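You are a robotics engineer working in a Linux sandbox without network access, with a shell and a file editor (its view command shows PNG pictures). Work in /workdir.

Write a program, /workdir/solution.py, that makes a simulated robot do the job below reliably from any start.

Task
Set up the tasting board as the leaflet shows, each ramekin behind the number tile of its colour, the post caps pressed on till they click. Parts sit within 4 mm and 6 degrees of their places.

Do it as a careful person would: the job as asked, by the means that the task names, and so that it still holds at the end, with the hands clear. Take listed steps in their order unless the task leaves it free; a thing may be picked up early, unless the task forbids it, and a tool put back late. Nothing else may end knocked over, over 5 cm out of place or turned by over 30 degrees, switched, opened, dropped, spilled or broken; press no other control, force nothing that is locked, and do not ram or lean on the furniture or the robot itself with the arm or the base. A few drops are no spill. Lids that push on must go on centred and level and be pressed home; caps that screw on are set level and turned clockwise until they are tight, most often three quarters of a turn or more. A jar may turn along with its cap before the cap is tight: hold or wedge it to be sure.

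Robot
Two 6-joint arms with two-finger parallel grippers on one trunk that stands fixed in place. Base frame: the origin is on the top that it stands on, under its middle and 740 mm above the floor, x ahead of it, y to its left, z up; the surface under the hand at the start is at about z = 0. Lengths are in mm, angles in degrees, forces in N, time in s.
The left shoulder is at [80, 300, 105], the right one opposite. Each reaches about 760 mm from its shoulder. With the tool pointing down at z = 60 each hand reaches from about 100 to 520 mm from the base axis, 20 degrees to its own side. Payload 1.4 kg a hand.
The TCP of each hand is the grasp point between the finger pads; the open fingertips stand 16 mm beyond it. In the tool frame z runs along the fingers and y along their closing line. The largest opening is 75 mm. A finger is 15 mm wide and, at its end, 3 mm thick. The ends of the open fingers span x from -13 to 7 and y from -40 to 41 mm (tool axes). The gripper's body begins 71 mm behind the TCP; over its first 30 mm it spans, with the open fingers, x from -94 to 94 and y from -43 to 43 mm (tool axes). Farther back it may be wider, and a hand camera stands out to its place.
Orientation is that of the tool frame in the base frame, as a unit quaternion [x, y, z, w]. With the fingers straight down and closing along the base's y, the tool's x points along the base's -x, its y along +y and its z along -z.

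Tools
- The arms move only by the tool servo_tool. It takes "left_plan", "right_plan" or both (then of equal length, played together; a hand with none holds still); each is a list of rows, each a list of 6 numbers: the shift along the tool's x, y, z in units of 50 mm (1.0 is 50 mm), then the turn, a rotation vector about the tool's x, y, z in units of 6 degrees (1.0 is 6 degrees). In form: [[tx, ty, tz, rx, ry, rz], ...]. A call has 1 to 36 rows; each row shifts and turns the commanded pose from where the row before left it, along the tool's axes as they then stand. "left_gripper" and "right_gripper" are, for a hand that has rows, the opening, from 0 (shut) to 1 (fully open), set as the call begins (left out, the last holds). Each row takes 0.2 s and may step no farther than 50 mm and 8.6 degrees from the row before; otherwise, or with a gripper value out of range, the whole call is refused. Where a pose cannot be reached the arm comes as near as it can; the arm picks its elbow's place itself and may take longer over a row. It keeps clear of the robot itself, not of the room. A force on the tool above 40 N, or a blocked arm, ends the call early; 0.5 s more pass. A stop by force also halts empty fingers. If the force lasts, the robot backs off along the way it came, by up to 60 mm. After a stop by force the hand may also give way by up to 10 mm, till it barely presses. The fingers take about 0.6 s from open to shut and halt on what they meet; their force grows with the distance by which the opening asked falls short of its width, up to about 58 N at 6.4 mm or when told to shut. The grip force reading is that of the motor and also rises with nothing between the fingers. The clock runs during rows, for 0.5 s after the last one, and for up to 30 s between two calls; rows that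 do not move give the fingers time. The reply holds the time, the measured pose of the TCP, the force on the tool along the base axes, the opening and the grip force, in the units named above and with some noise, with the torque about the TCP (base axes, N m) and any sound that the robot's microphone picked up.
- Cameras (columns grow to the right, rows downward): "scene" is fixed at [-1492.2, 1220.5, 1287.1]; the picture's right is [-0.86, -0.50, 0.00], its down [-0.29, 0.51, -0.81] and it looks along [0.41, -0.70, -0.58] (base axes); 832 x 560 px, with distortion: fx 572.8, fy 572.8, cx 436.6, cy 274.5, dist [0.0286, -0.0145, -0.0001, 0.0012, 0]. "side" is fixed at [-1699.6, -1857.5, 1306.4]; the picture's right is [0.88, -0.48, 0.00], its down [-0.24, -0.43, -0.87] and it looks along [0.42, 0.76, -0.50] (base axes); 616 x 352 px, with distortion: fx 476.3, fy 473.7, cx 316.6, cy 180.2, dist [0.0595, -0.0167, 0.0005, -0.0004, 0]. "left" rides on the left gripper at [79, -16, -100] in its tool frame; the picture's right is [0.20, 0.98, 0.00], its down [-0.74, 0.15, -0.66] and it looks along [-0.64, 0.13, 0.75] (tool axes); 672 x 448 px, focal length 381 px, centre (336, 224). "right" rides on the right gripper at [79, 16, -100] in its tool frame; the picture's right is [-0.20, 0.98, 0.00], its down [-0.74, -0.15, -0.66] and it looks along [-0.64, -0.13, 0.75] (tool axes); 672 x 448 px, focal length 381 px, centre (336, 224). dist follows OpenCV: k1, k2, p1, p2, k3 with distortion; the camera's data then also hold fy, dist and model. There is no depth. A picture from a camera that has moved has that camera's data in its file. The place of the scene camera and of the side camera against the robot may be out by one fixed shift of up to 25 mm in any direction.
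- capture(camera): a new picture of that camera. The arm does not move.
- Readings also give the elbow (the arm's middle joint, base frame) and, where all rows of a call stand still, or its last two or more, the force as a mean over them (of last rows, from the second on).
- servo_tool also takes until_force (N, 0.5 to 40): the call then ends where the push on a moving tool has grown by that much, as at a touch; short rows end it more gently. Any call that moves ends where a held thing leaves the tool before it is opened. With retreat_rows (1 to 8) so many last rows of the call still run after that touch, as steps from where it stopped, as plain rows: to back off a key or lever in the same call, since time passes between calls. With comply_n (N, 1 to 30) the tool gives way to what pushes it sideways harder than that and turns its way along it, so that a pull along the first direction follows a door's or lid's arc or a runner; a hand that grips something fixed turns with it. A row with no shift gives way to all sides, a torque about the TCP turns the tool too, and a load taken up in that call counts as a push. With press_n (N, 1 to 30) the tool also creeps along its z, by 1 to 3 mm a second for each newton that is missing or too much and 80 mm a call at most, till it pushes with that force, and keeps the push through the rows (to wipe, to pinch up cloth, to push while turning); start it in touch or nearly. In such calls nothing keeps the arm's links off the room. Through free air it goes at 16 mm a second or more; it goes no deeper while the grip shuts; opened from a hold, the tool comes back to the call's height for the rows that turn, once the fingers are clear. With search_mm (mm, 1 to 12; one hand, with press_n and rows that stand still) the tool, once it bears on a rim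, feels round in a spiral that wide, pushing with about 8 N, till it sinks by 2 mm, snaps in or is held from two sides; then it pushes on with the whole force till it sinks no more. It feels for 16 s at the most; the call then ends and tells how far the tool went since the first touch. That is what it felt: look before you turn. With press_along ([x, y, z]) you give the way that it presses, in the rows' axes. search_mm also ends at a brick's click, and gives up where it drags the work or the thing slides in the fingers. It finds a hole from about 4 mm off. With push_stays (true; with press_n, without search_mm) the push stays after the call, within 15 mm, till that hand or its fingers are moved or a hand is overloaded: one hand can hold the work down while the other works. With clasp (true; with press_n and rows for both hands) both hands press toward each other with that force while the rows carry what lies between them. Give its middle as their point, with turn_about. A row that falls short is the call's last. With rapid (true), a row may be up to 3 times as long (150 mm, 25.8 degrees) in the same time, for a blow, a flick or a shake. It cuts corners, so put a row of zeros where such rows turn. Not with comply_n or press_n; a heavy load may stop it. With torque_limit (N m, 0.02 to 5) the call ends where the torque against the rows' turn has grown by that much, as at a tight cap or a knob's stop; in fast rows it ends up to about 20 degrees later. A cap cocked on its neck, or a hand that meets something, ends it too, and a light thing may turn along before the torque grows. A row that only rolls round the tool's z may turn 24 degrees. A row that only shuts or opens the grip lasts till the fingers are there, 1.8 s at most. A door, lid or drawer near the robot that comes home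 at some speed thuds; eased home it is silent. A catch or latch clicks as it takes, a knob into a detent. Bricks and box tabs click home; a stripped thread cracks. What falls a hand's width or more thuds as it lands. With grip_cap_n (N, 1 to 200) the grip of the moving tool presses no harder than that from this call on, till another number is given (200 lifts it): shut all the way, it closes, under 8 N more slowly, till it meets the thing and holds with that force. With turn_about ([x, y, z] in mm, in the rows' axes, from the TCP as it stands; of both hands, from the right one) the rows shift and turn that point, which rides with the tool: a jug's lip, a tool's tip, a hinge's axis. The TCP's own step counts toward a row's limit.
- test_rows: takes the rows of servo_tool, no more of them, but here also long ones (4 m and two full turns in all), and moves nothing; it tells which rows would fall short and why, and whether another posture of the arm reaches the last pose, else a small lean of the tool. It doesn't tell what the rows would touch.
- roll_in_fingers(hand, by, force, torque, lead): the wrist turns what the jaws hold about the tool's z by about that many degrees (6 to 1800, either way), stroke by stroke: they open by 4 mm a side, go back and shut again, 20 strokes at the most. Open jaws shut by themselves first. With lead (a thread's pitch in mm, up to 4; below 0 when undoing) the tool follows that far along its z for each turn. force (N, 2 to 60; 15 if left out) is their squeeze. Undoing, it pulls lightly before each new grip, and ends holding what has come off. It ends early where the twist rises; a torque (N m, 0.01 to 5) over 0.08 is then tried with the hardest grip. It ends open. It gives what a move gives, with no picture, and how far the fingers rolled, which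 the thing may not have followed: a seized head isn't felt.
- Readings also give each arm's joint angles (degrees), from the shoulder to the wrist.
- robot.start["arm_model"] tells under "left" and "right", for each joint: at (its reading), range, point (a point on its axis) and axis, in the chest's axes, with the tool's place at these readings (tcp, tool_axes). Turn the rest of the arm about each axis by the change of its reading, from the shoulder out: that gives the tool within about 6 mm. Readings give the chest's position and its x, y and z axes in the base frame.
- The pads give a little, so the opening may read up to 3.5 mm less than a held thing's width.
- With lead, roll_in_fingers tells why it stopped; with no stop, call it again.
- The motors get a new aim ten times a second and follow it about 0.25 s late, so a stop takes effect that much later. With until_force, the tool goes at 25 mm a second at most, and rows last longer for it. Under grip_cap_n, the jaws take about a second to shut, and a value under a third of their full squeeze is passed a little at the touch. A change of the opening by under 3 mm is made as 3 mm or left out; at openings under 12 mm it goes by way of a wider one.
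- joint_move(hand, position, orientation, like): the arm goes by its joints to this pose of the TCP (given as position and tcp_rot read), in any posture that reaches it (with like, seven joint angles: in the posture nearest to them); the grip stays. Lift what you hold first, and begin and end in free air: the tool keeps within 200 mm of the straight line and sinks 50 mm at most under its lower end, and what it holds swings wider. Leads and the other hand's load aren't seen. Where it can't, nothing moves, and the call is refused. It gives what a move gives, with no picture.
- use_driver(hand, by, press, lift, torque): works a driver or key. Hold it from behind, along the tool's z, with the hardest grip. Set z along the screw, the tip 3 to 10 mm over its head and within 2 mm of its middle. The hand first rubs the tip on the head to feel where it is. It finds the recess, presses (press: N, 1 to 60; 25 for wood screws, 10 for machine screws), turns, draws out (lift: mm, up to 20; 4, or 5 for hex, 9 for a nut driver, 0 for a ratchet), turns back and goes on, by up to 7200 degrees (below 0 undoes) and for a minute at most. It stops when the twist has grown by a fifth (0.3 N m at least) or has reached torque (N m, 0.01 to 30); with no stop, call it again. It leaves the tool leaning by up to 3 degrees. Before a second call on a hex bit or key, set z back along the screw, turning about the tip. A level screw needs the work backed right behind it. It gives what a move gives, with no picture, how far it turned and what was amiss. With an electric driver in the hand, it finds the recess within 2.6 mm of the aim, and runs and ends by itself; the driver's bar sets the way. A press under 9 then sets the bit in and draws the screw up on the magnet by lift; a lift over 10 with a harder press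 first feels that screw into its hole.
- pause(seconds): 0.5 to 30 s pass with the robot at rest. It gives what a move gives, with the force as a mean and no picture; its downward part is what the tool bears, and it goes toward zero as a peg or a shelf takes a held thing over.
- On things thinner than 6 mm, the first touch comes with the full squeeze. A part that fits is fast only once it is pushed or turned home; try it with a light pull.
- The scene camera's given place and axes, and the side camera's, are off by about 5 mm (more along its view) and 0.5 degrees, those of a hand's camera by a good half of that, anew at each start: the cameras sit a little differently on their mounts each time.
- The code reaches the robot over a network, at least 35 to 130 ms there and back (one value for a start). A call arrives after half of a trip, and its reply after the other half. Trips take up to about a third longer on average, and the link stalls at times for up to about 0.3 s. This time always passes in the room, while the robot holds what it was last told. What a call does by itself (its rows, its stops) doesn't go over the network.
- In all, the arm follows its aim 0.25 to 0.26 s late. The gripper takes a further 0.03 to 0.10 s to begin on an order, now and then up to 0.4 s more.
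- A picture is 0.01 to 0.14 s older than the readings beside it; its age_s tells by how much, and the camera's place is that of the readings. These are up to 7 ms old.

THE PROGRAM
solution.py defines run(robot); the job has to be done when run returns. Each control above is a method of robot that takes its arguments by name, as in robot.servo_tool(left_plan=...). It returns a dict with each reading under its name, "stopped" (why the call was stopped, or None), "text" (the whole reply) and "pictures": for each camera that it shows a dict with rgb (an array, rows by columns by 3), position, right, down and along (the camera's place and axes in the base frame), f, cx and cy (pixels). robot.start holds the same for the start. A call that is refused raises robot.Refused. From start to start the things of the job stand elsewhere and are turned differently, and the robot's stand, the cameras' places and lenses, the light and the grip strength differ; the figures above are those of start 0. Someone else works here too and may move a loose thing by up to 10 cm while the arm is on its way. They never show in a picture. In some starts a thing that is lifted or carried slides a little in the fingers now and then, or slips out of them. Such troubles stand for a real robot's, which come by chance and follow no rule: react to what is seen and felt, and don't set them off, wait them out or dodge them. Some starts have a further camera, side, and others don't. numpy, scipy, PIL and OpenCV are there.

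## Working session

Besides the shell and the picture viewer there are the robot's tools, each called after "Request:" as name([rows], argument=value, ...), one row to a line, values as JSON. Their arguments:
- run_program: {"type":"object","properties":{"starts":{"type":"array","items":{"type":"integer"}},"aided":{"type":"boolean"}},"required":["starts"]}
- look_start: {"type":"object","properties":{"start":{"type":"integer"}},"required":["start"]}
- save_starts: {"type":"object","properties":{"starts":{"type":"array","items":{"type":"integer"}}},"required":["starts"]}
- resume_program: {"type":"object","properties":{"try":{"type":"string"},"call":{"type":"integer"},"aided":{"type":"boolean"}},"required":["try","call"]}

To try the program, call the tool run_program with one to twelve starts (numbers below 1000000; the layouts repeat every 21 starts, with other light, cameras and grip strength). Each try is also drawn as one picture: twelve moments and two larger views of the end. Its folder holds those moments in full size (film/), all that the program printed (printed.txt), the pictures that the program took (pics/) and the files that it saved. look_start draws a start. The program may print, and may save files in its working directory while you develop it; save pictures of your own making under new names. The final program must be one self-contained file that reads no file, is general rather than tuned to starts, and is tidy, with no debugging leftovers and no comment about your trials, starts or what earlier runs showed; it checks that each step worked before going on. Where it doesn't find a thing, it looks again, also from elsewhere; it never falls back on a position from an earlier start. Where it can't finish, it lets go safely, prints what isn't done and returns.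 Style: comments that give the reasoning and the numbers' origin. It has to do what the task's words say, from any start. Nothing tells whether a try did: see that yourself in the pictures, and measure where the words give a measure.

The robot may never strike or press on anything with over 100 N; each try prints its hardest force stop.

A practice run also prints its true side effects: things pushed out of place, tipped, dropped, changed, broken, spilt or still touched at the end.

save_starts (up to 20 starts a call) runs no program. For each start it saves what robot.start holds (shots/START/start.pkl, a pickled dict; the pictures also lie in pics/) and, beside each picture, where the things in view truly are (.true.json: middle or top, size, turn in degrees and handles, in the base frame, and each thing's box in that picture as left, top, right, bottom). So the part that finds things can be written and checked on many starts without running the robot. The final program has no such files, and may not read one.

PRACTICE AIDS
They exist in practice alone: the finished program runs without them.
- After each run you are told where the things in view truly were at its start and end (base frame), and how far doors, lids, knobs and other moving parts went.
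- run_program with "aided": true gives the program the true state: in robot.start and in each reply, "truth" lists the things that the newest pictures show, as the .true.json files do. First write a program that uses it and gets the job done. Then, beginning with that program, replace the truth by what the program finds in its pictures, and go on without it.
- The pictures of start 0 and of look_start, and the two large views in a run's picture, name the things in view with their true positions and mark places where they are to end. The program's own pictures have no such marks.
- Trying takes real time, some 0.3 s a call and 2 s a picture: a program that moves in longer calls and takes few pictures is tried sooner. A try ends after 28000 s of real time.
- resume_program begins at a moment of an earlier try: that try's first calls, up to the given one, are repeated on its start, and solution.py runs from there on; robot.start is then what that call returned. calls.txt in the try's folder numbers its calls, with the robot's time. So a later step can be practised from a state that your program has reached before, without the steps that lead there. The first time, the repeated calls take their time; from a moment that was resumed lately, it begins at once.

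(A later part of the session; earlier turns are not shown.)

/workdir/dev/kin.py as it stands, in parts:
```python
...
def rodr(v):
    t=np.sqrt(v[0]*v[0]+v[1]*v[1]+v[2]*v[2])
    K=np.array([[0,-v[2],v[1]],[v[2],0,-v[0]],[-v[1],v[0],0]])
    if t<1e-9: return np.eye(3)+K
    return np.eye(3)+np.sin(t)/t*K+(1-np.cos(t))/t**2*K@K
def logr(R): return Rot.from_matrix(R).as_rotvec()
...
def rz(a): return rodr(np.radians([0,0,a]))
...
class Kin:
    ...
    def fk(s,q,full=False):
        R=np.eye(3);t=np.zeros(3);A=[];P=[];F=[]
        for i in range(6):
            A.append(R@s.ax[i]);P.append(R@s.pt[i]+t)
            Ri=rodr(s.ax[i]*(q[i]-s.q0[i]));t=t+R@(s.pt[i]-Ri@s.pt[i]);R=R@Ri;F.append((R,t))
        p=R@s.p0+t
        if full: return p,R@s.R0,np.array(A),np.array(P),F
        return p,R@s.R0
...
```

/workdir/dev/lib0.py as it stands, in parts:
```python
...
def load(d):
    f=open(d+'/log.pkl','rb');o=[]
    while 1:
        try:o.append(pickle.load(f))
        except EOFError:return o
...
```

View /workdir/view/a.png

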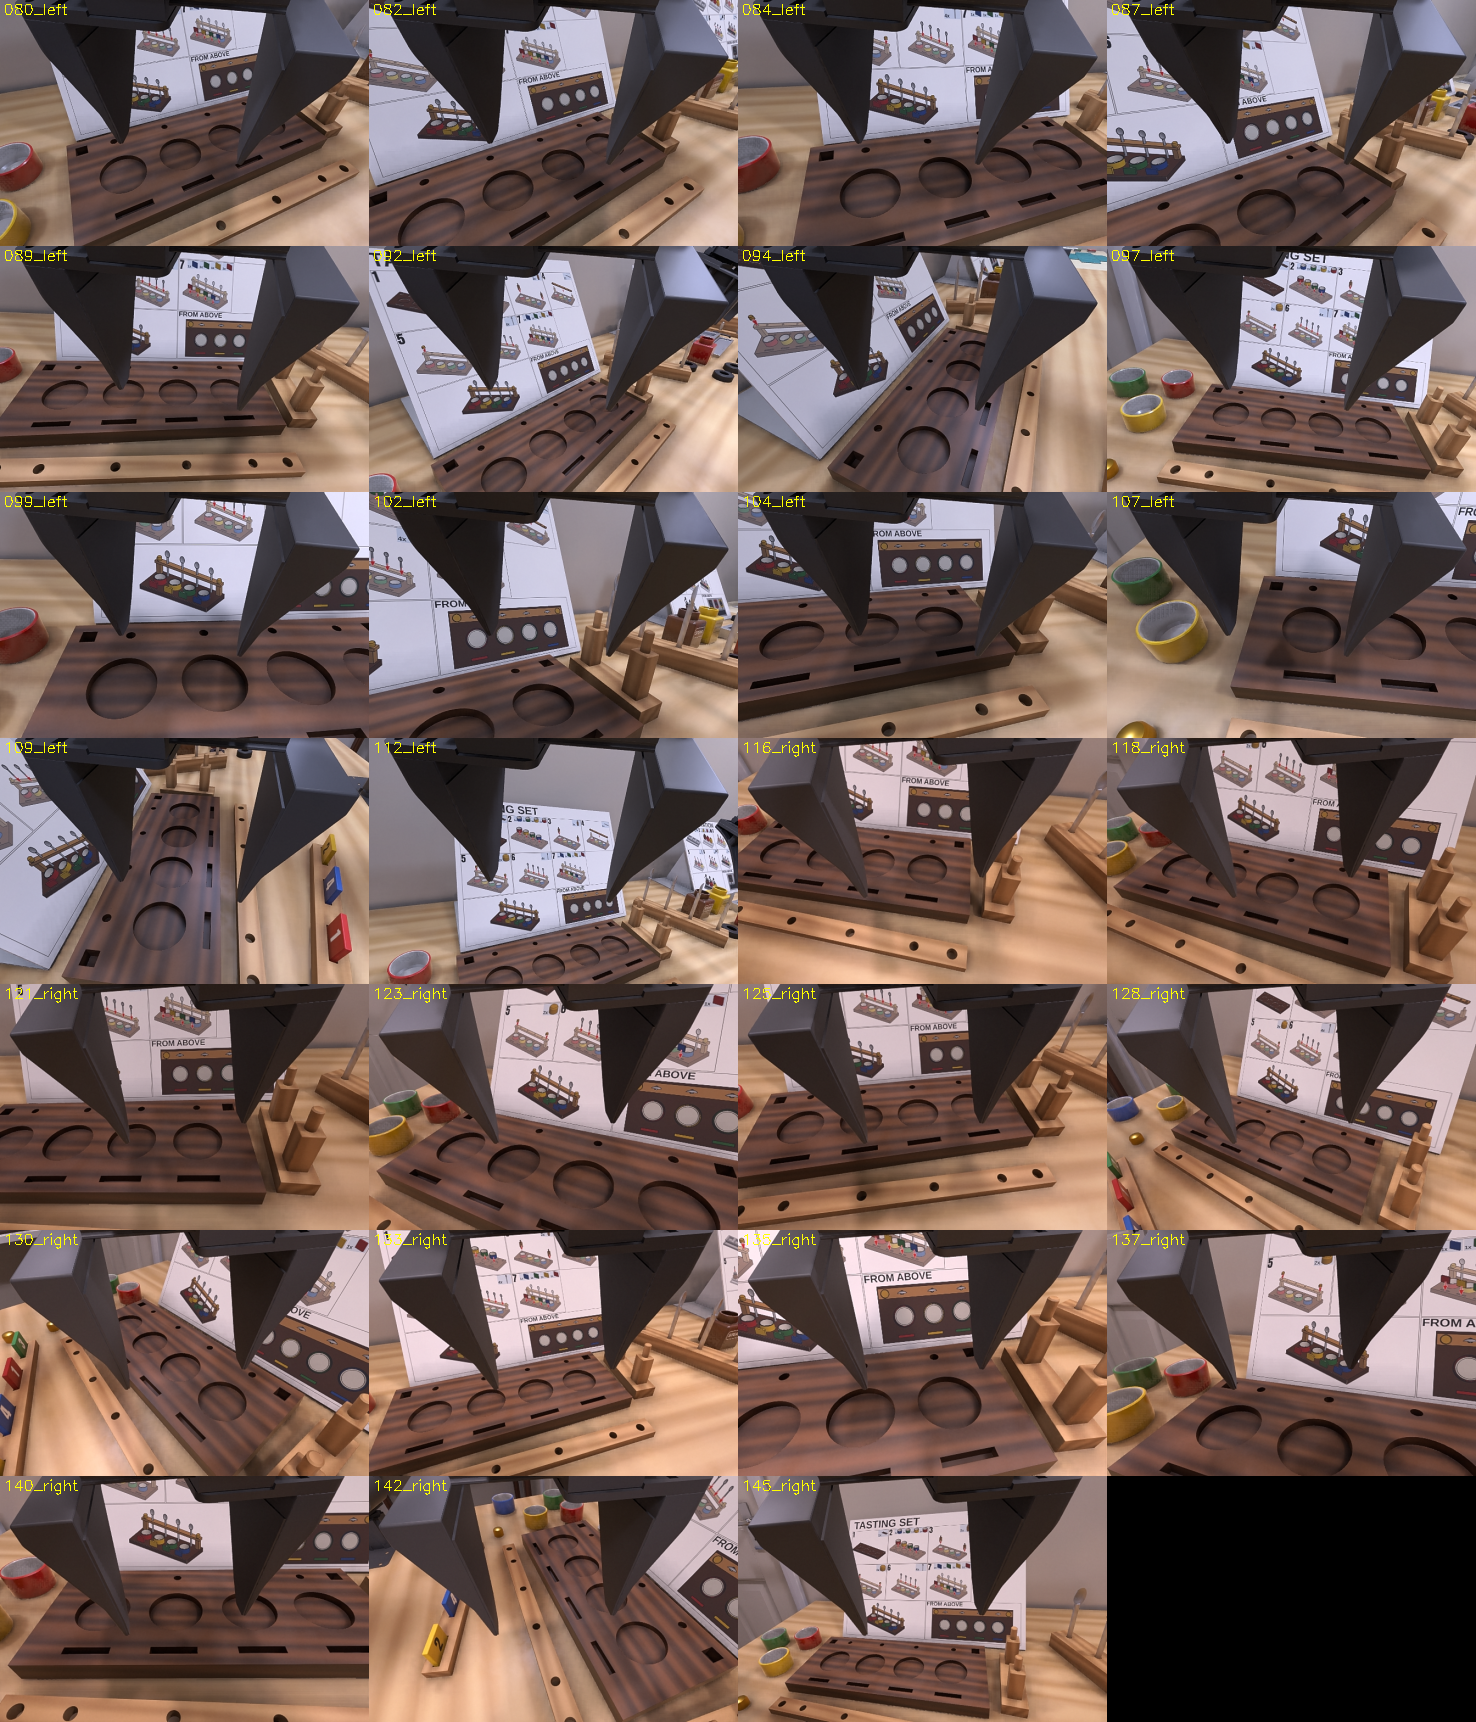

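View /workdir/view/b.png

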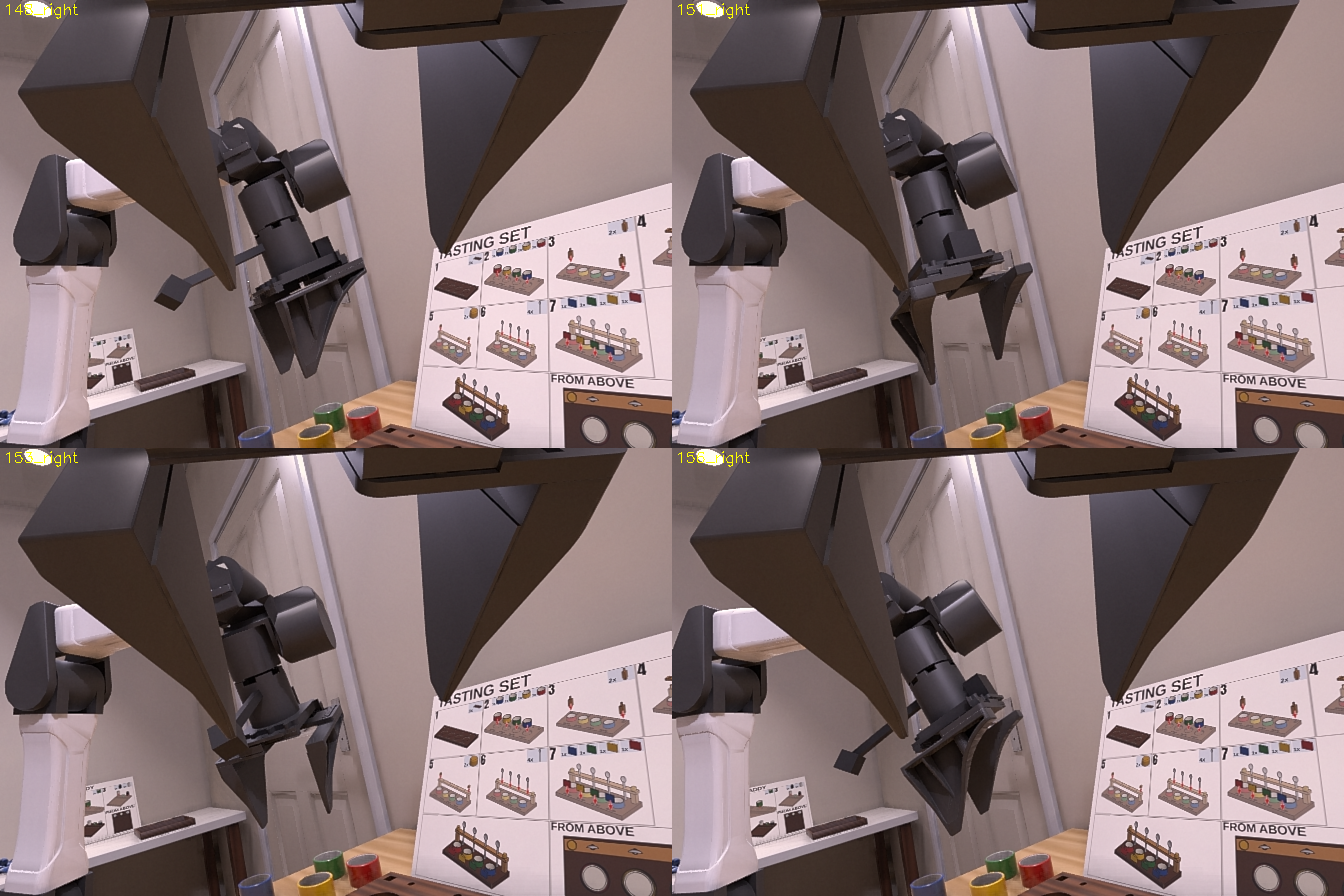

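```bash
cd /workdir/dev; cat > ov0.py <<'E'
from lib0 import *
import cv2
def shots(d):
    log=load(d);out=[];last=None;cmd={}
    for n,k,r in log:
        if n in('start','servo_tool','pause'): last=r
        if n=='note' and k=='cmd': cmd[r['h']]=r
        if n=='capture':
            h=k['camera'];p=r['pictures'][h]
            out.append(dict(h=h,rgb=p['rgb'],C=np.array(p['position']),Rc=np.array([p['right'],p['down'],p['along']]).T,last=last,qc=cmd[h]['qc'],q=np.radians(last[h+'_joint angles'])[J],
               p=np.array(last[h+'_position']),R=Rot.from_quat(last[h+'_tcp_rot']).as_matrix(),truth=r.get('truth')))
    return log[0][2],out
def proj(C,Rc,X):
    x=(X-C)@Rc
    return x[...,:2]/x[...,2:]*381+[336,224]
if __name__=='__main__':
    st,S=shots('../runs/004_start0')
    for s in S[:27:3]:
        k=Kin(st,s['h']);p,R=k.fk(s['q'])
        print(s['h'],(s['R'].T@(s['C']-s['p'])).round(2),(s['R'].T@s['Rc']).round(3).tolist(),(p-s['p']).round(1))
    print([t for t in S[7]['truth']] if isinstance(S[7]['truth'],list) else S[7]['truth'])
    ims=[]
    for i in (4,7,12,18,15,25):
        s=S[i];im=s['rgb'][:,:,::-1].copy()
        X=np.array([[-174,-70,24],[174,-70,24],[174,70,24],[-174,70,24]])@rz(-82).T+[449,32,0]
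        cv2.polylines(im,[proj(s['C'],s['Rc'],X).astype(np.int32)],True,(0,255,0),1)
        ims.append(im[::-1,::-1])
    cv2.imwrite('../view/a.png',np.vstack([np.hstack(ims[i:i+2]) for i in range(0,6,2)]))
E
python3 ov0.py | cut -c1-1500
```

```text
left [ 78.22 -15.74 -99.9 ] [[0.202, -0.741, -0.641], [0.979, 0.152, 0.132], [-0.001, -0.654, 0.756]] [-0.  -0.  -0.5]
left [ 78.38 -15.75 -99.75] [[0.201, -0.739, -0.643], [0.979, 0.153, 0.131], [0.002, -0.656, 0.755]] [-0.3  0.1 -0.2]
left [  78.19  -15.62 -100.29] [[0.201, -0.739, -0.643], [0.979, 0.153, 0.131], [0.002, -0.656, 0.755]] [ 0.  -0.5  0.2]
left [  78.16  -16.01 -100.02] [[0.202, -0.74, -0.642], [0.979, 0.153, 0.132], [0.001, -0.655, 0.756]] [-0.2 -0.3  0.4]
left [ 78.4  -16.2  -99.83] [[0.201, -0.739, -0.642], [0.98, 0.152, 0.132], [-0.0, -0.656, 0.755]] [ 0.   0.3 -0.5]
right [  78.73   17.26 -100.5 ] [[-0.205, -0.739, -0.642], [0.979, -0.156, -0.132], [-0.003, -0.656, 0.755]] [-0.3 -0.1 -0.3]
right [  78.55   17.52 -100.53] [[-0.206, -0.74, -0.64], [0.979, -0.157, -0.134], [-0.001, -0.654, 0.757]] [-0.1  0.4  0.1]
right [  78.72   17.61 -100.52] [[-0.205, -0.739, -0.641], [0.979, -0.155, -0.134], [-0.001, -0.655, 0.755]] [0.2 0.3 0.3]
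right [  78.97   17.61 -100.57] [[-0.206, -0.739, -0.642], [0.979, -0.156, -0.135], [-0.001, -0.656, 0.755]] [-0.2 -0.6 -0.5]
[{'name': 'tasting board', 'centre': [449.0, 32.0, 12.0], 'size': [348.0, 140.0, 24.0], 'yaw': -82.0, 'tilt': 0, 'foot_top_z': [0.0, 24.0]}, {'name': 'tasting ramekin', 'centre': [483.0, 275.0, 17.0], 'size': [54.0, 54.0, 34.0], 'yaw': -99.0, 'tilt': 0, 'foot_top_z': [0.0, 34.0]}, {'name': 'number tile', 'centre': [250.0, 114.0, 23.0], 'size': [40.0, 6.0, 36.0], 'yaw': -98.0, 'tilt': 0, 'foot_top_z': [5.0, 41.0]}, {'name': 'tasting spoon', 'centre': [441.0, -375.0, 70.0], 'size': [24.0, 8.0, 131.0], 'yaw': -59.0, 'tilt': 0, 'foot_top_z': [5.0, 136.0]}, {'name': 'tasting ramekin', 'centre': [398.0, 273.0, 17.0], 'size': [54.0, 54.0, 34.0], 'yaw': -71.0, 'tilt': 0, 'foot_top_z': [0.0, 34.0]}, {'name': 'number tile', 'centre': [229.0, -28.0, 23.0], 'size': [40.0, 6.0, 36.0], 'yaw': -98.0, 'tilt': 0, 'foot_top_z': [5.0, 41.0]}, {'name': 'tasting spoon', 'centre': [493.0, -345.0, 70.0], 'size': [24.0, 8.0, 131.0], 'yaw': -59.0, 'tilt': 0, 'foot_top_z': [5.0, 136.0]}, {'name': 'tasting ramekin', 'centre': [460.0, 357.0, 17.0], 'size': [54.0, 54.0, 34.0], 'yaw': -81.0, 'tilt': 0, 'foot_top_z': [0.0, 34.0]}, {'name': 'number tile', 'centre': [260.0, 185.0, 23.0], 'size': [40.0, 6.0, 36.0], 'yaw': -98.0, 'tilt': 0, 'foot_top_z': [5.0, 41.0]}, {'name': 'tasting spoon', 'centre': [544.0, -314.0, 70.0], 'size': [24.0, 8.0, 131.0], 'yaw': -59.0, 'tilt': 0, 'foot_top_z': [5.0, 136.0]}, {'name': 'tasting ramekin', 'centre': [333.0, 373.0, 17.0], 'size': [54.0, 54.0, 34.0], 'yaw': -88.0, 'ti
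```

View /workdir/view/a.png

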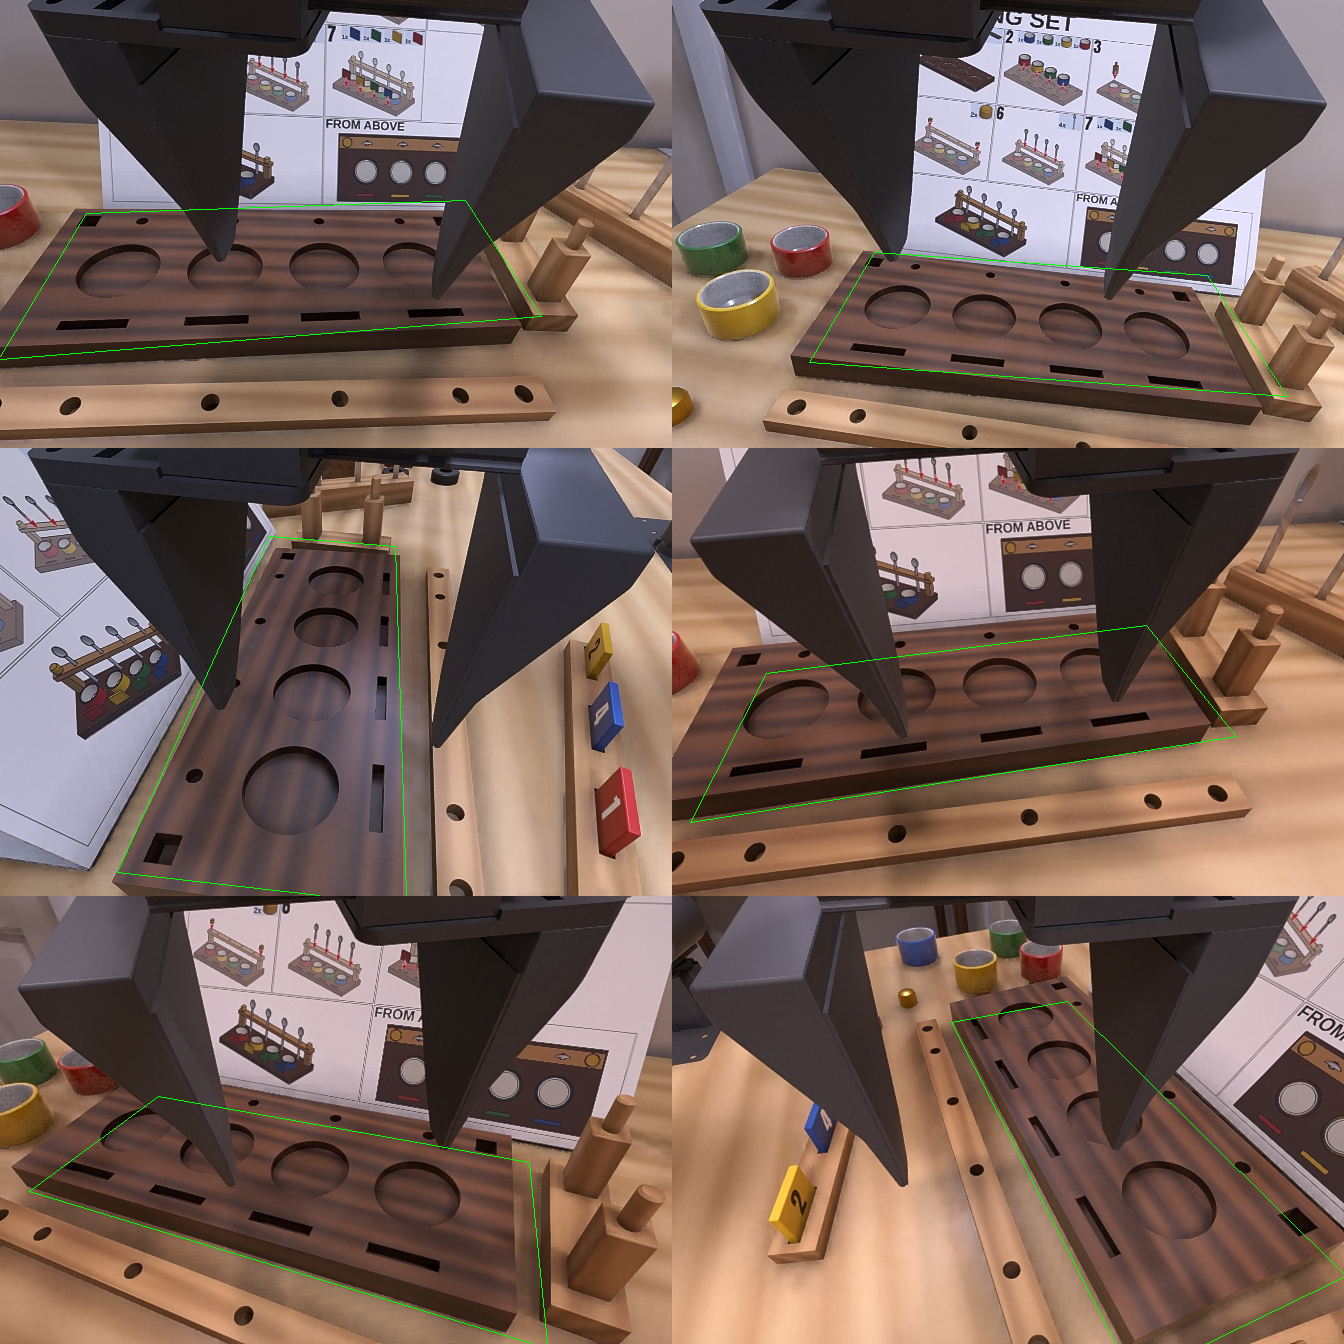

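```bash
cd /workdir/dev; python3 - <<'E'
from ov0 import *
st,S=shots('../runs/004_start0')
im=S[12]['rgb'][::-1,::-1,::-1]
cv2.imwrite('../view/a.png',cv2.resize(im[60:448,80:480],None,fx=3.5,fy=3.5,interpolation=cv2.INTER_CUBIC))
im=S[7]['rgb'][::-1,::-1,::-1]
src=np.float32([[867-672,252],[1196-672,283],[1261-672,409],[791-672,355]]);dst=np.float32([[0,0],[348,0],[348,140],[0,140]])*4+40
H=cv2.getPerspectiveTransform(src,dst)
o=cv2.warpPerspective(im,H,(348*4+80,140*4+80),flags=cv2.INTER_CUBIC)
cv2.imwrite('../view/b.png',np.clip(o*1.8,0,255).astype(np.uint8))
E
```

```text
(no output)
```

View /workdir/view/b.png

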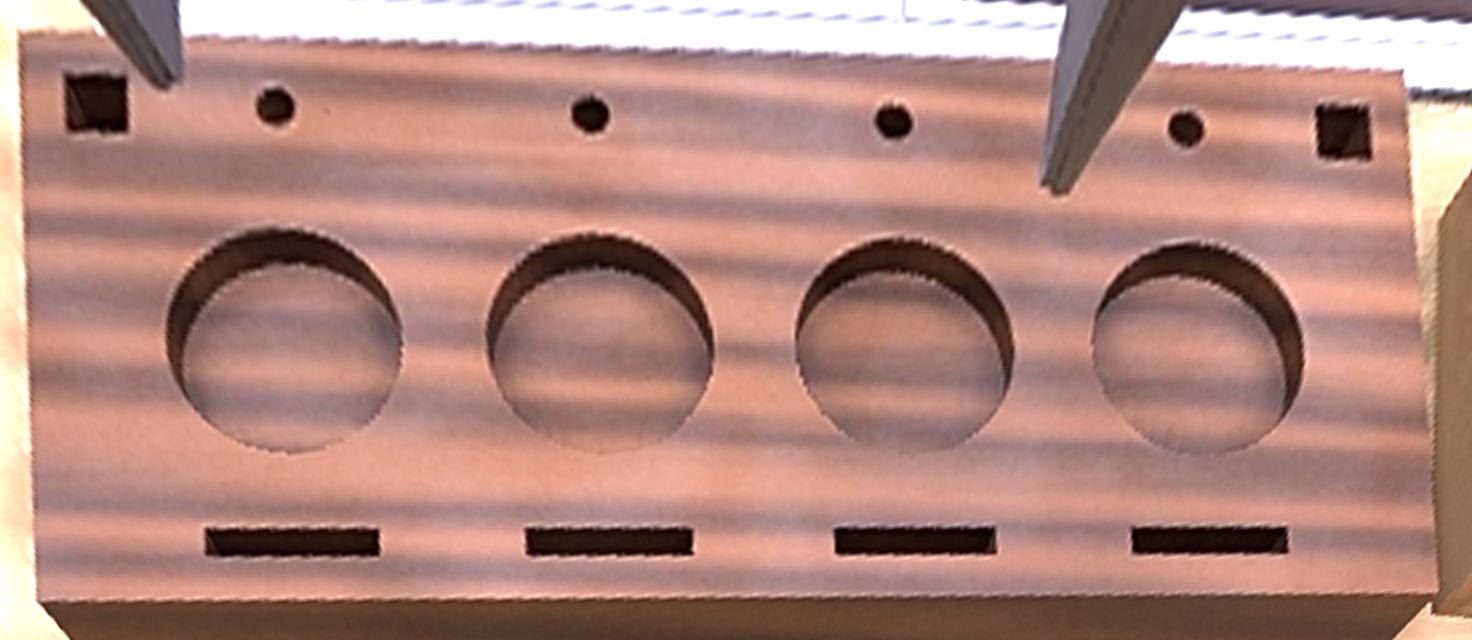

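```bash
cd /workdir/dev; cat > fit0.py <<'E'
from ov0 import *
from scipy.ndimage import map_coordinates
from scipy.optimize import least_squares
def seg(a,b,n):
    a=np.array(a,float);b=np.array(b,float);t=(np.arange(n)+.5)/n
    return a+(b-a)*t[:,None],np.tile((b-a)/np.linalg.norm(b-a),(n,1))
def rect(cx,cy,w,h,z,nw,nh):
    c=[(cx-w/2,cy-h/2,z),(cx+w/2,cy-h/2,z),(cx+w/2,cy+h/2,z),(cx-w/2,cy+h/2,z)]
    L=[seg(c[i],c[(i+1)%4],(nw,nh)[i%2]) for i in range(4)]
    return np.vstack([l[0] for l in L]),np.vstack([l[1] for l in L])
def circ(cx,cy,r,z,n):
    a=np.arange(n)/n*2*np.pi
    return np.c_[cx+r*np.cos(a),cy+r*np.sin(a),np.full(n,z)],np.c_[-np.sin(a),np.cos(a),0*a]
names='pitch recv recr slotv slotw sloth holev holer squ sqv sqw depth'.split()
G0=np.array([76,-5,28,-55,41,7,55,4.6,156,55,14.5,7.])
def board(g):
    pitch,recv,recr,slotv,slotw,sloth,holev,holer,squ,sqv,sqw,depth=g
    L=[(*rect(0,0,348,140,24,40,16),0)]
    for i in range(4):
        u=(i-1.5)*pitch
        L+=[(*circ(u,recv,recr,24,32),1),(*circ(u,recv,recr,24-depth,32),2),(*rect(u,slotv,slotw,sloth,24,8,2),3),(*circ(u,holev,holer,24,10),3)]
    for s in(-1,1): L.append((*rect(s*squ,sqv,sqw,sqw,24,4,4),3))
    return np.vstack([l[0] for l in L]),np.vstack([l[1] for l in L]),np.concatenate([np.full(len(l[0]),l[2]) for l in L])
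def fmask(S,h):
    ims=np.array([s['rgb'].astype(np.float32) for s in S if s['h']==h]);g=np.percentile(ims[...,0],85,axis=0)
    m=(g<(105 if h=='left' else 112))&(np.percentile(ims[...,0]-ims[...,2],75,axis=0)<25)
    m=cv2.morphologyEx(m.astype(np.uint8),cv2.MORPH_CLOSE,np.ones((7,7)));m=cv2.morphologyEx(m,cv2.MORPH_OPEN,np.ones((3,3)))
    return cv2.dilate(m,np.ones((9,9)))
def visible(P,T,K,C):
    out=np.cross(T,[0,0,1]);d=P-C;dd=d[:,:2]/np.linalg.norm(d[:,:2],axis=1)[:,None]
    far=(out[:,:2]*dd).sum(1)
    return (K==0)|(K==3)|((K==1)&(far>0.3))|((K==2)&(far>0.4)),far
def measure(s,C,Rc,P,T,K,rng,mask):
    uv=proj(C,Rc,P);o=proj(C,Rc,P+np.cross(T,[0,0,1])*.1)-uv;t=proj(C,Rc,P+T*.1)-uv;t/=np.linalg.norm(t,axis=1)[:,None]
    n=np.c_[-t[:,1],t[:,0]];n*=np.sign((n*o).sum(1))[:,None]
    vis,far=visible(P,T,K,C)
    pol=np.where(K==2,-1,1.);pol[(K==0)&(far<0)]=-1
    ok=vis&((P-C)@Rc[:,2]>20)&(uv[:,0]>4)&(uv[:,0]<667)&(uv[:,1]>4)&(uv[:,1]<443)
    ok[ok]&=mask[uv[ok,1].astype(int),uv[ok,0].astype(int)]==0
    d=np.arange(-rng-1,rng+1.01,.5)
    X=uv[:,None]+n[:,None]*d[None,:,None]
    prof=sum(map_coordinates(s['g'],[(X+t[:,None]*k)[...,1],(X+t[:,None]*k)[...,0]],order=1,mode='nearest') for k in(-1,0,1))/3
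    gr=(prof[:,2:]-prof[:,:-2])*pol[:,None];d=d[1:-1]
    j=np.argmax(gr*(1-.4*(d/rng)**2),1).clip(1,len(d)-2);i=np.arange(len(j))
    a,b,c=gr[i,j-1],gr[i,j],gr[i,j+1];off=d[j]+.5*np.clip(.5*(a-c)/np.minimum(a-2*b+c,-1e-6),-1,1)
    ok&=b>3
    return ok,uv+n*off[:,None],n
def upd(C,Rc,x): return C+x[:3],rodr(x[3:6])@Rc
def fitcam(s,C,Rc,P,T,K,mask,rngs):
    for rng in rngs:
        ok,m,n=measure(s,C,Rc,P,T,K,rng,mask)
        f=lambda x:np.r_[((proj(*upd(C,Rc,x),P[ok])-m[ok])*n[ok]).sum(1),x[:3]/20,x[3:]*5]
        r=least_squares(f,np.zeros(6),loss='cauchy',f_scale=max(.4,rng/6),x_scale=[1,1,1,.005,.005,.005]);C,Rc=upd(C,Rc,r.x)
    return C,Rc,(ok,m,n),r.fun[:-6]
if __name__=='__main__':
    st,S=shots('../runs/004_start0');S=S[:27]
    M={h:fmask(S,h) for h in('left','right')}
    RB=rz(-82);pB=np.array([449,32,0.])
    P,T,K=board(G0)
    rs=np.random.default_rng(0)
    for s in S:
        s['g']=cv2.GaussianBlur(s['rgb'].astype(np.float32).mean(2),(0,0),.6)
        C,Rc=RB.T@(s['C']-pB),RB.T@s['Rc'];best=None
        for k in range(14):
            c0=upd(C,Rc,np.r_[rs.normal(0,4,3),rs.normal(0,.03,3)]*(k>0))
            o=fitcam(s,*c0,P,T,K,M[s['h']],(30,20,14,10,6,4,3,2))
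            sc=(np.abs(o[3])<.8).sum()
            if best is None or sc>best[0]:best=(sc,o)
        s['Cb'],s['Rb']=best[1][:2];print(best[0],len(best[1][3]),end='; ')
    g=G0.copy()
    for it in range(5):
        P,T,K=board(g);ms=[measure(s,s['Cb'],s['Rb'],P,T,K,2.5,M[s['h']]) for s in S]
        def f(x):
            P=board(g+x[:12])[0]
            return np.concatenate([((proj(*upd(s['Cb'],s['Rb'],x[14+6*i:20+6*i]),P[m[0]])+x[12:14]*0-m[1][m[0]])*m[2][m[0]]).sum(1)+x[12]*(K[m[0]]==3) *0 for i,(s,m) in enumerate(zip(S,ms))])
        r=least_squares(f,np.zeros(14+6*len(S)),loss='cauchy',f_scale=.4,x_scale=np.r_[np.ones(14),np.tile([1,1,1,.005,.005,.005],len(S))],max_nfev=6)
        g+=r.x[:12]
        for i,s in enumerate(S): s['Cb'],s['Rb']=upd(s['Cb'],s['Rb'],r.x[14+6*i:20+6*i])
        print(dict(zip(names,g.round(2).tolist())),np.median(np.abs(r.fun)))
    for s in S:
        s['Ct'],s['Rt']=RB@s['Cb']+pB,RB@s['Rb']
        print(s['h'],(s['Ct']-s['C']).round(1),np.degrees(logr(s['Rt']@s['Rc'].T)).round(2))
    pickle.dump((st,S),open('cal0.pkl','wb'))
    ims=[]
    for i in (4,8,12,18,9,25):
        s=S[i];im=s['rgb'][:,:,::-1].copy();ok=ms[i][0]
        for u in proj(s['Cb'],s['Rb'],P[ok]): im[int(round(u[1])),int(round(u[0]))]=(0,255,0)
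        im[M[s['h']]>0]//=2
        ims.append(im[::-1,::-1])
    cv2.imwrite('../view/a.png',np.vstack([np.hstack(ims[i:i+2]) for i in range(0,6,2)]))
E
export OMP_NUM_THREADS=1; time python3 fit0.py
```

```text
161 230; 164 233; 189 261; 70 117; 191 258; 158 216; 158 227; 231 291; 106 165; 61 92; 145 205; 117 161; 203 286; 220 241; 238 265; 221 294; 201 280; 186 269; 211 283; 251 301; 207 250; 284 347; 116 146; 94 166; 176 268; 228 301; 318 367; {'pitch': 75.93, 'recv': -6.0, 'recr': 27.73, 'slotv': -56.1, 'slotw': 40.94, 'sloth': 7.02, 'holev': 52.12, 'holer': 4.53, 'squ': 155.99, 'sqv': 52.18, 'sqw': 14.6, 'depth': 7.6} 0.1288118403028308
{'pitch': 76.03, 'recv': -6.02, 'recr': 27.76, 'slotv': -56.0, 'slotw': 41.0, 'sloth': 7.02, 'holev': 52.0, 'holer': 4.6, 'squ': 156.09, 'sqv': 52.03, 'sqw': 14.56, 'depth': 7.64} 0.09788296843798082
{'pitch': 76.03, 'recv': -6.03, 'recr': 27.76, 'slotv': -56.0, 'slotw': 41.01, 'sloth': 7.02, 'holev': 51.99, 'holer': 4.59, 'squ': 156.09, 'sqv': 52.03, 'sqw': 14.56, 'depth': 7.63} 0.08873015086094913
{'pitch': 76.03, 'recv': -6.03, 'recr': 27.76, 'slotv': -56.0, 'slotw': 41.01, 'sloth': 7.02, 'holev': 51.99, 'holer': 4.59, 'squ': 156.09, 'sqv': 52.02, 'sqw': 14.56, 'depth': 7.63} 0.08830594023868107
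{'pitch': 76.03, 'recv': -6.03, 'recr': 27.76, 'slotv': -56.0, 'slotw': 41.01, 'sloth': 7.02, 'holev': 51.99, 'holer': 4.6, 'squ': 156.09, 'sqv': 52.02, 'sqw': 14.56, 'depth': 7.63} 0.08832546743323877
left [-7.1 -7.6 -3.8] [-1.47 -2.27  1.23]
left [-7.6 -7.5 -3.2] [-1.48 -2.04  1.35]
left [-6.3 -8.  -2.4] [-1.47 -2.09  0.73]
left [-7.6 -7.1 -2.1] [-1.56 -1.9   1.22]
left [-5.8 -9.4 -3.3] [-1.8  -1.81  1.18]
left [-8.3 -7.8 -1.1] [-1.32 -2.14  0.94]
left [-10.   -5.5  -2.3] [-1.16 -2.3   1.05]
left [ -5.3 -10.6  -1.3] [-1.86 -1.77  1.08]
left [-5.7 -7.6 -3.4] [-1.23 -2.4   1.  ]
left [-7.2 -8.4 -1.9] [-1.5  -1.63  1.11]
left [-5.9 -8.2 -4.4] [-1.66 -1.89  1.2 ]
left [-4.1 -7.  -3.9] [-0.93 -2.52  1.14]
left [-10.3  -2.7  -2.4] [-1.15 -2.27  1.44]
left [-7.8 -8.3  0.7] [-1.71 -2.02  0.89]
right [ 4.5 -4.2  0.8] [-1.66  2.95 -0.73]
right [ 3.7 -6.8 -0.7] [-2.07  3.19 -0.66]
right [ 2.6 -4.2 -0.7] [-1.51  3.39 -0.11]
right [ 3.8 -8.7 -3.8] [-2.37  3.21 -0.42]
right [ 6.2 -4.9 -3. ] [-2.55  3.08 -0.69]
right [ 2.4 -4.2 -1.1] [-1.8   3.43 -0.23]
right [ 3.1 -5.2 -0.6] [-1.45  3.13 -0.51]
right [ 5.4 -5.3 -6.1] [-3.    2.95 -0.52]
right [ 3.9 -4.3 -1.6] [-1.76  3.21 -0.54]
right [  4.5 -10.2  -8.6] [-2.97  3.17 -0.13]
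right [ 6.  -8.4 -4.8] [-2.85  2.87 -0.66]
right [ 4.6 -6.2 -2.6] [-1.85  2.87 -0.61]
right [ 2.4 -5.1 -3.2] [-2.09  3.3  -0.03]
real	1m5.624s
user	1m4.816s
sys	0m0.596s
```

View /workdir/view/a.png

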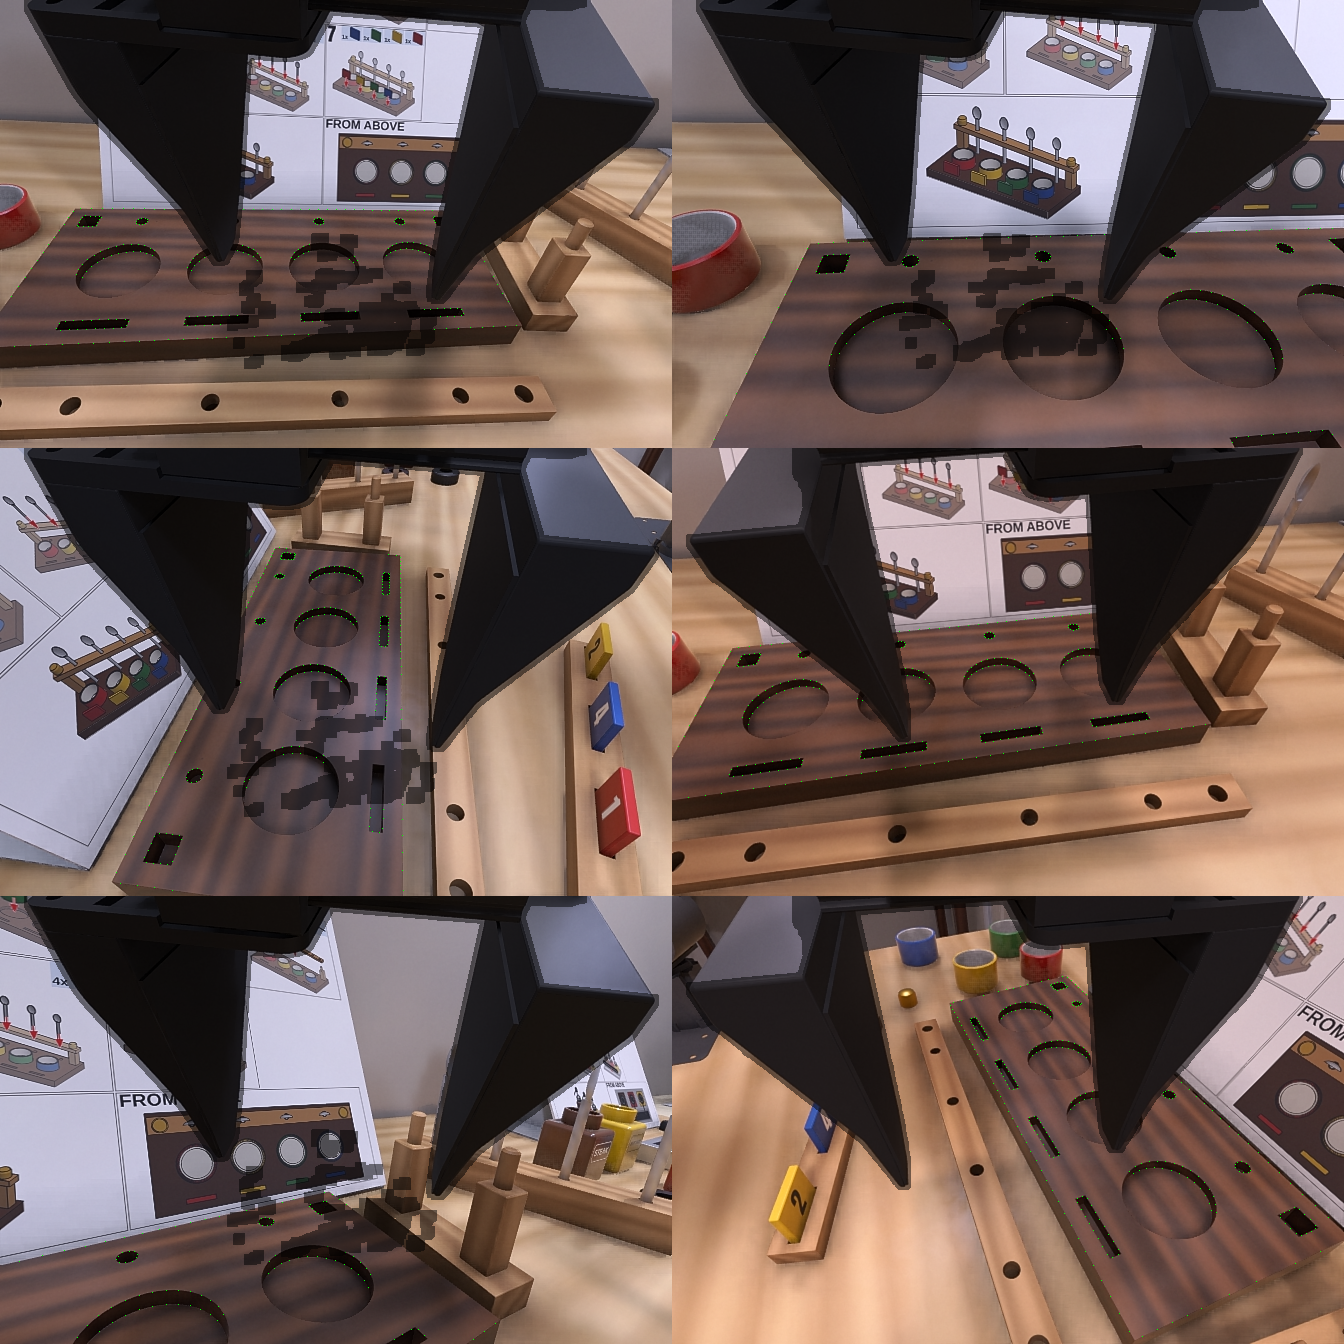

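```bash
cd /workdir/dev; cat > errm.py <<'E'
from ov0 import *
from scipy.optimize import least_squares
st,S=pickle.load(open('cal0.pkl','rb'))
K={h:Kin(st,h) for h in('left','right')}
def grav(k,q):
    p,R,A,P,F=k.fk(q,True)
    # point masses: upper arm, forearm, wrist, hand
    cs=[((P[1]+P[2])/2,1.3,1),((P[2]+P[3])/2,1.0,2),((P[3]+P[4])/2,.45,3),(P[5],.4,4),(p+R@[-44,0,-100],.7,5)]
    t=np.zeros(6)
    for c,m,last in cs:
        for i in range(last+1): t[i]+=A[i]@np.cross(c-P[i],[0,0,-9.81*m])/1000
    return t
for s in S:
    k=K[s['h']];s['tau']=grav(k,s['q']);s['sg']=np.clip(np.degrees(s['qc']-s['q'])/.5,-1,1)
def model(x,s,use):
    k=K[s['h']];o=x[3:33] if s['h']=='left' else x[33:63]
    dq=o[:6].copy()
    if 'g' in use: dq+=o[12:18]*s['tau']
    if 'b' in use: dq+=o[18:24]*s['sg']
    if 's' in use: dq+=o[24:30]*(s['q']-k.q0)
    p0,R0=k.fk(s['q']);p,R=k.fk(s['q']+np.radians(dq))
    c=R0.T@(s['C']-p0);Rc=R0.T@s['Rc']
    C=p+R@(c+o[6:9]);Rc=R@rodr(np.radians(o[9:12]))@Rc
    Rb=rz(-82+x[2]);pb=np.array([449+x[0],32+x[1],0])
    return np.r_[Rb@s['Cb']+pb-C,np.degrees(logr(Rb@s['Rb']@Rc.T))]
for use in ('','g','b','s','gb','gbs'):
    sig=np.r_[.3,.3,.3,np.tile(np.r_[[3]*6,[3]*3,[.3]*3,[.5]*6,[.5]*6,[1]*6],2)]
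    f=lambda x:np.r_[np.concatenate([model(x,s,use)/[.5,.5,.5,.12,.12,.12] for s in S]),x/sig]
    r=least_squares(f,np.zeros(63));E=np.array([model(r.x,s,use) for s in S])
    print('==',use,'rms',np.sqrt((E**2).mean(0)).round(2),'board',r.x[:3].round(2))
    for o in(r.x[3:33],r.x[33:]): print('  off',o[:6].round(2),'cam',o[6:12].round(2),'g',o[12:18].round(2),'b',o[18:24].round(2),'s',o[24:].round(2))
print(E.round(2))
print(np.array([s['tau'] for s in S[:14]]).round(1))
E
OMP_NUM_THREADS=1 python3 errm.py
```

```text
==  rms [0.92 1.05 1.71 0.19 0.17 0.19] board [ 1.08 -2.16 -0.9 ]
  off [ 0.76 -1.03  1.39 -2.48  0.08  1.01] cam [ 1.9  -2.85 -0.27 -0.1  -0.41  0.05] g [-0.  0. -0.  0. -0. -0.] b [-0. -0.  0.  0.  0.  0.] s [-0. -0.  0.  0. -0.  0.]
  off [-1.52  1.79 -0.39  2.31 -0.66 -0.06] cam [-0.8   1.26 -2.06  0.28  0.08 -0.03] g [0. 0. 0. 0. 0. 0.] b [0. 0. 0. 0. 0. 0.] s [0. 0. 0. 0. 0. 0.]
== g rms [0.91 1.08 1.39 0.16 0.17 0.19] board [ 0.6  -1.82 -0.85]
  off [ 0.78 -2.4   2.33 -2.74  0.12  1.07] cam [ 1.5  -2.83  0.15 -0.06 -0.4   0.05] g [-0.    0.13 -0.12  0.56  0.27 -0.  ] b [-0. -0.  0. -0. -0. -0.] s [ 0.  0. -0.  0. -0. -0.]
  off [-1.47  1.93 -1.68  2.51 -0.66 -0.05] cam [-0.51  1.42 -0.34  0.28  0.06 -0.03] g [ 0.   -0.01  0.15  0.52 -0.18  0.  ] b [0. 0. 0. 0. 0. 0.] s [0. 0. 0. 0. 0. 0.]
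== b rms [0.91 0.82 1.42 0.18 0.15 0.17] board [ 0.8  -1.94 -0.98]
  off [ 0.78 -1.09  1.35 -2.4   0.08  0.94] cam [ 1.92 -2.67  0.08 -0.04 -0.48  0.05] g [-0. -0.  0.  0. -0. -0.] b [-0.04  0.01 -0.23 -0.17 -0.18 -0.07] s [ 0.  0. -0. -0.  0.  0.]
  off [-1.49  1.94 -0.96  2.81 -0.7   0.05] cam [-0.34  1.65 -0.49  0.28 -0.04 -0.03] g [-0.  0. -0.  0. -0. -0.] b [-0.2  -0.16 -0.1  -0.12 -0.13 -0.03] s [0. 0. 0. 0. 0. 0.]
== s rms [0.86 0.82 1.35 0.18 0.21 0.2 ] board [ 0.63 -1.7  -0.9 ]
  off [ 0.81 -1.25  1.5  -2.61  0.15  1.01] cam [ 1.93 -2.81  0.04 -0.02 -0.32  0.05] g [-0. -0. -0.  0.  0. -0.] b [ 0. -0.  0. -0. -0.  0.] s [-0.08  0.61 -0.81 -0.48 -0.12 -0.22]
  off [-0.67  1.98 -0.85  2.5  -0.69  0.03] cam [ 0.08  1.18 -1.52  0.33  0.09 -0.02] g [-0. -0. -0. -0.  0.  0.] b [-0.  0.  0. -0. -0. -0.] s [-1.1  -0.12 -0.04 -0.5   0.04 -0.09]
== gb rms [0.85 0.88 1.2  0.14 0.17 0.17] board [ 0.5  -1.72 -0.97]
  off [ 0.8  -2.3   2.08 -2.81  0.12  0.97] cam [ 1.54 -2.61 -0.01 -0.01 -0.42  0.05] g [ 0.    0.11 -0.08  0.62  0.05 -0.  ] b [-0.03 -0.06 -0.19 -0.06 -0.16 -0.05] s [ 0.  0.  0.  0. -0.  0.]
  off [-1.45  1.84 -0.72  2.63 -0.69  0.08] cam [-0.27  1.73 -0.46  0.27 -0.02 -0.04] g [-0.    0.01 -0.04  0.35 -0.3   0.  ] b [-0.2  -0.16 -0.07 -0.06 -0.14 -0.03] s [0. 0. 0. 0. 0. 0.]
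== gbs rms [0.79 0.73 1.17 0.15 0.17 0.18] board [ 0.44 -1.57 -0.99]
  off [ 0.61 -2.51  2.64 -3.07  0.14  0.94] cam [ 1.23 -2.64 -0.85  0.04 -0.37  0.05] g [ 0.    0.12 -0.13  0.68 -0.01 -0.  ] b [-0.07 -0.08 -0.09 -0.14 -0.16 -0.  ] s [ 0.3  -0.24 -1.05  0.62  0.18 -0.15]
  off [-0.97  2.09 -0.89  2.45 -0.72  0.14] cam [-0.1   1.57 -1.15  0.28  0.06 -0.03] g [-0.   -0.02  0.01  0.39 -0.11  0.  ] b [-0.13 -0.17 -0.07 -0.06 -0.15 -0.02] s [-0.63  0.23  0.07  0.22  0.55 -0.07]
[[ 0.01  0.12 -0.14  0.01  0.08  0.06]
 [ 0.04 -0.38 -0.62 -0.05 -0.12  0.18]
 [-0.    0.9  -0.17  0.02  0.22 -0.29]
 [-0.14  0.28 -0.65  0.04 -0.2   0.13]
 [-0.59  0.03 -1.16 -0.12 -0.13  0.19]
 [ 0.02 -1.01  1.41  0.07  0.16 -0.23]
 [-0.88 -0.39  0.02  0.04 -0.12 -0.15]
 [-0.75 -0.7   0.58  0.11  0.15  0.14]
 [-0.02  0.97 -0.56 -0.38 -0.19 -0.06]
 [-0.52 -0.35 -0.1   0.16 -0.26  0.06]
 [-0.65  1.19 -1.41 -0.2  -0.38  0.17]
 [ 0.48  1.77  0.08 -0.25  0.36  0.08]
 [-1.21 -0.1   0.   -0.07 -0.19  0.06]
 [ 0.45 -0.56  2.89  0.2   0.18 -0.14]
 [-0.05  0.72  0.31  0.06 -0.19 -0.26]
 [ 0.53 -0.56  0.2  -0.04  0.07 -0.18]
 [-0.27  0.78  0.01  0.01  0.02  0.09]
 [ 1.29 -0.29 -0.09 -0.15  0.16  0.12]
 [-0.28  0.4   0.87 -0.05 -0.17 -0.11]
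 [-1.02  0.46 -0.48  0.09  0.02  0.09]
 [ 0.95  0.64  1.52  0.04  0.03 -0.13]
 [-1.26  0.21 -1.88 -0.18  0.09  0.09]
 [ 0.74  1.59  1.97 -0.01 -0.05 -0.18]
 [ 1.23 -0.14  0.18 -0.07  0.18  0.46]
 [ 1.25 -0.64 -0.32 -0.33  0.08 -0.11]
 [ 0.95 -0.48  0.64  0.02 -0.08 -0.11]
 [-1.52 -0.09 -3.2   0.22 -0.16  0.31]]
[[ 0.   8.5  5.2  0.2 -0.   0. ]
 [ 0.   9.1  5.5  0.5 -0.   0. ]
 [ 0.   8.7  5.5  0.4 -0.   0. ]
 [ 0.   9.9  5.7  0.7  0.   0. ]
 [ 0.   9.5  5.2  0.3 -0.1  0. ]
 [ 0.   6.5  5.4  0.6  0.1  0. ]
 [ 0.   8.7  5.3  0.3  0.1  0. ]
 [ 0.   7.3  5.3  0.4 -0.1  0. ]
 [ 0.  10.2  5.4  0.3 -0.   0. ]
 [ 0.  10.7  5.9  0.9 -0.   0. ]
 [ 0.  11.3  5.3  0.4 -0.   0. ]
 [ 0.   9.   5.1  0.1 -0.   0. ]
 [ 0.   8.8  5.1  0.1  0.   0. ]
 [ 0.   4.1  5.3  0.8  0.   0. ]]
```

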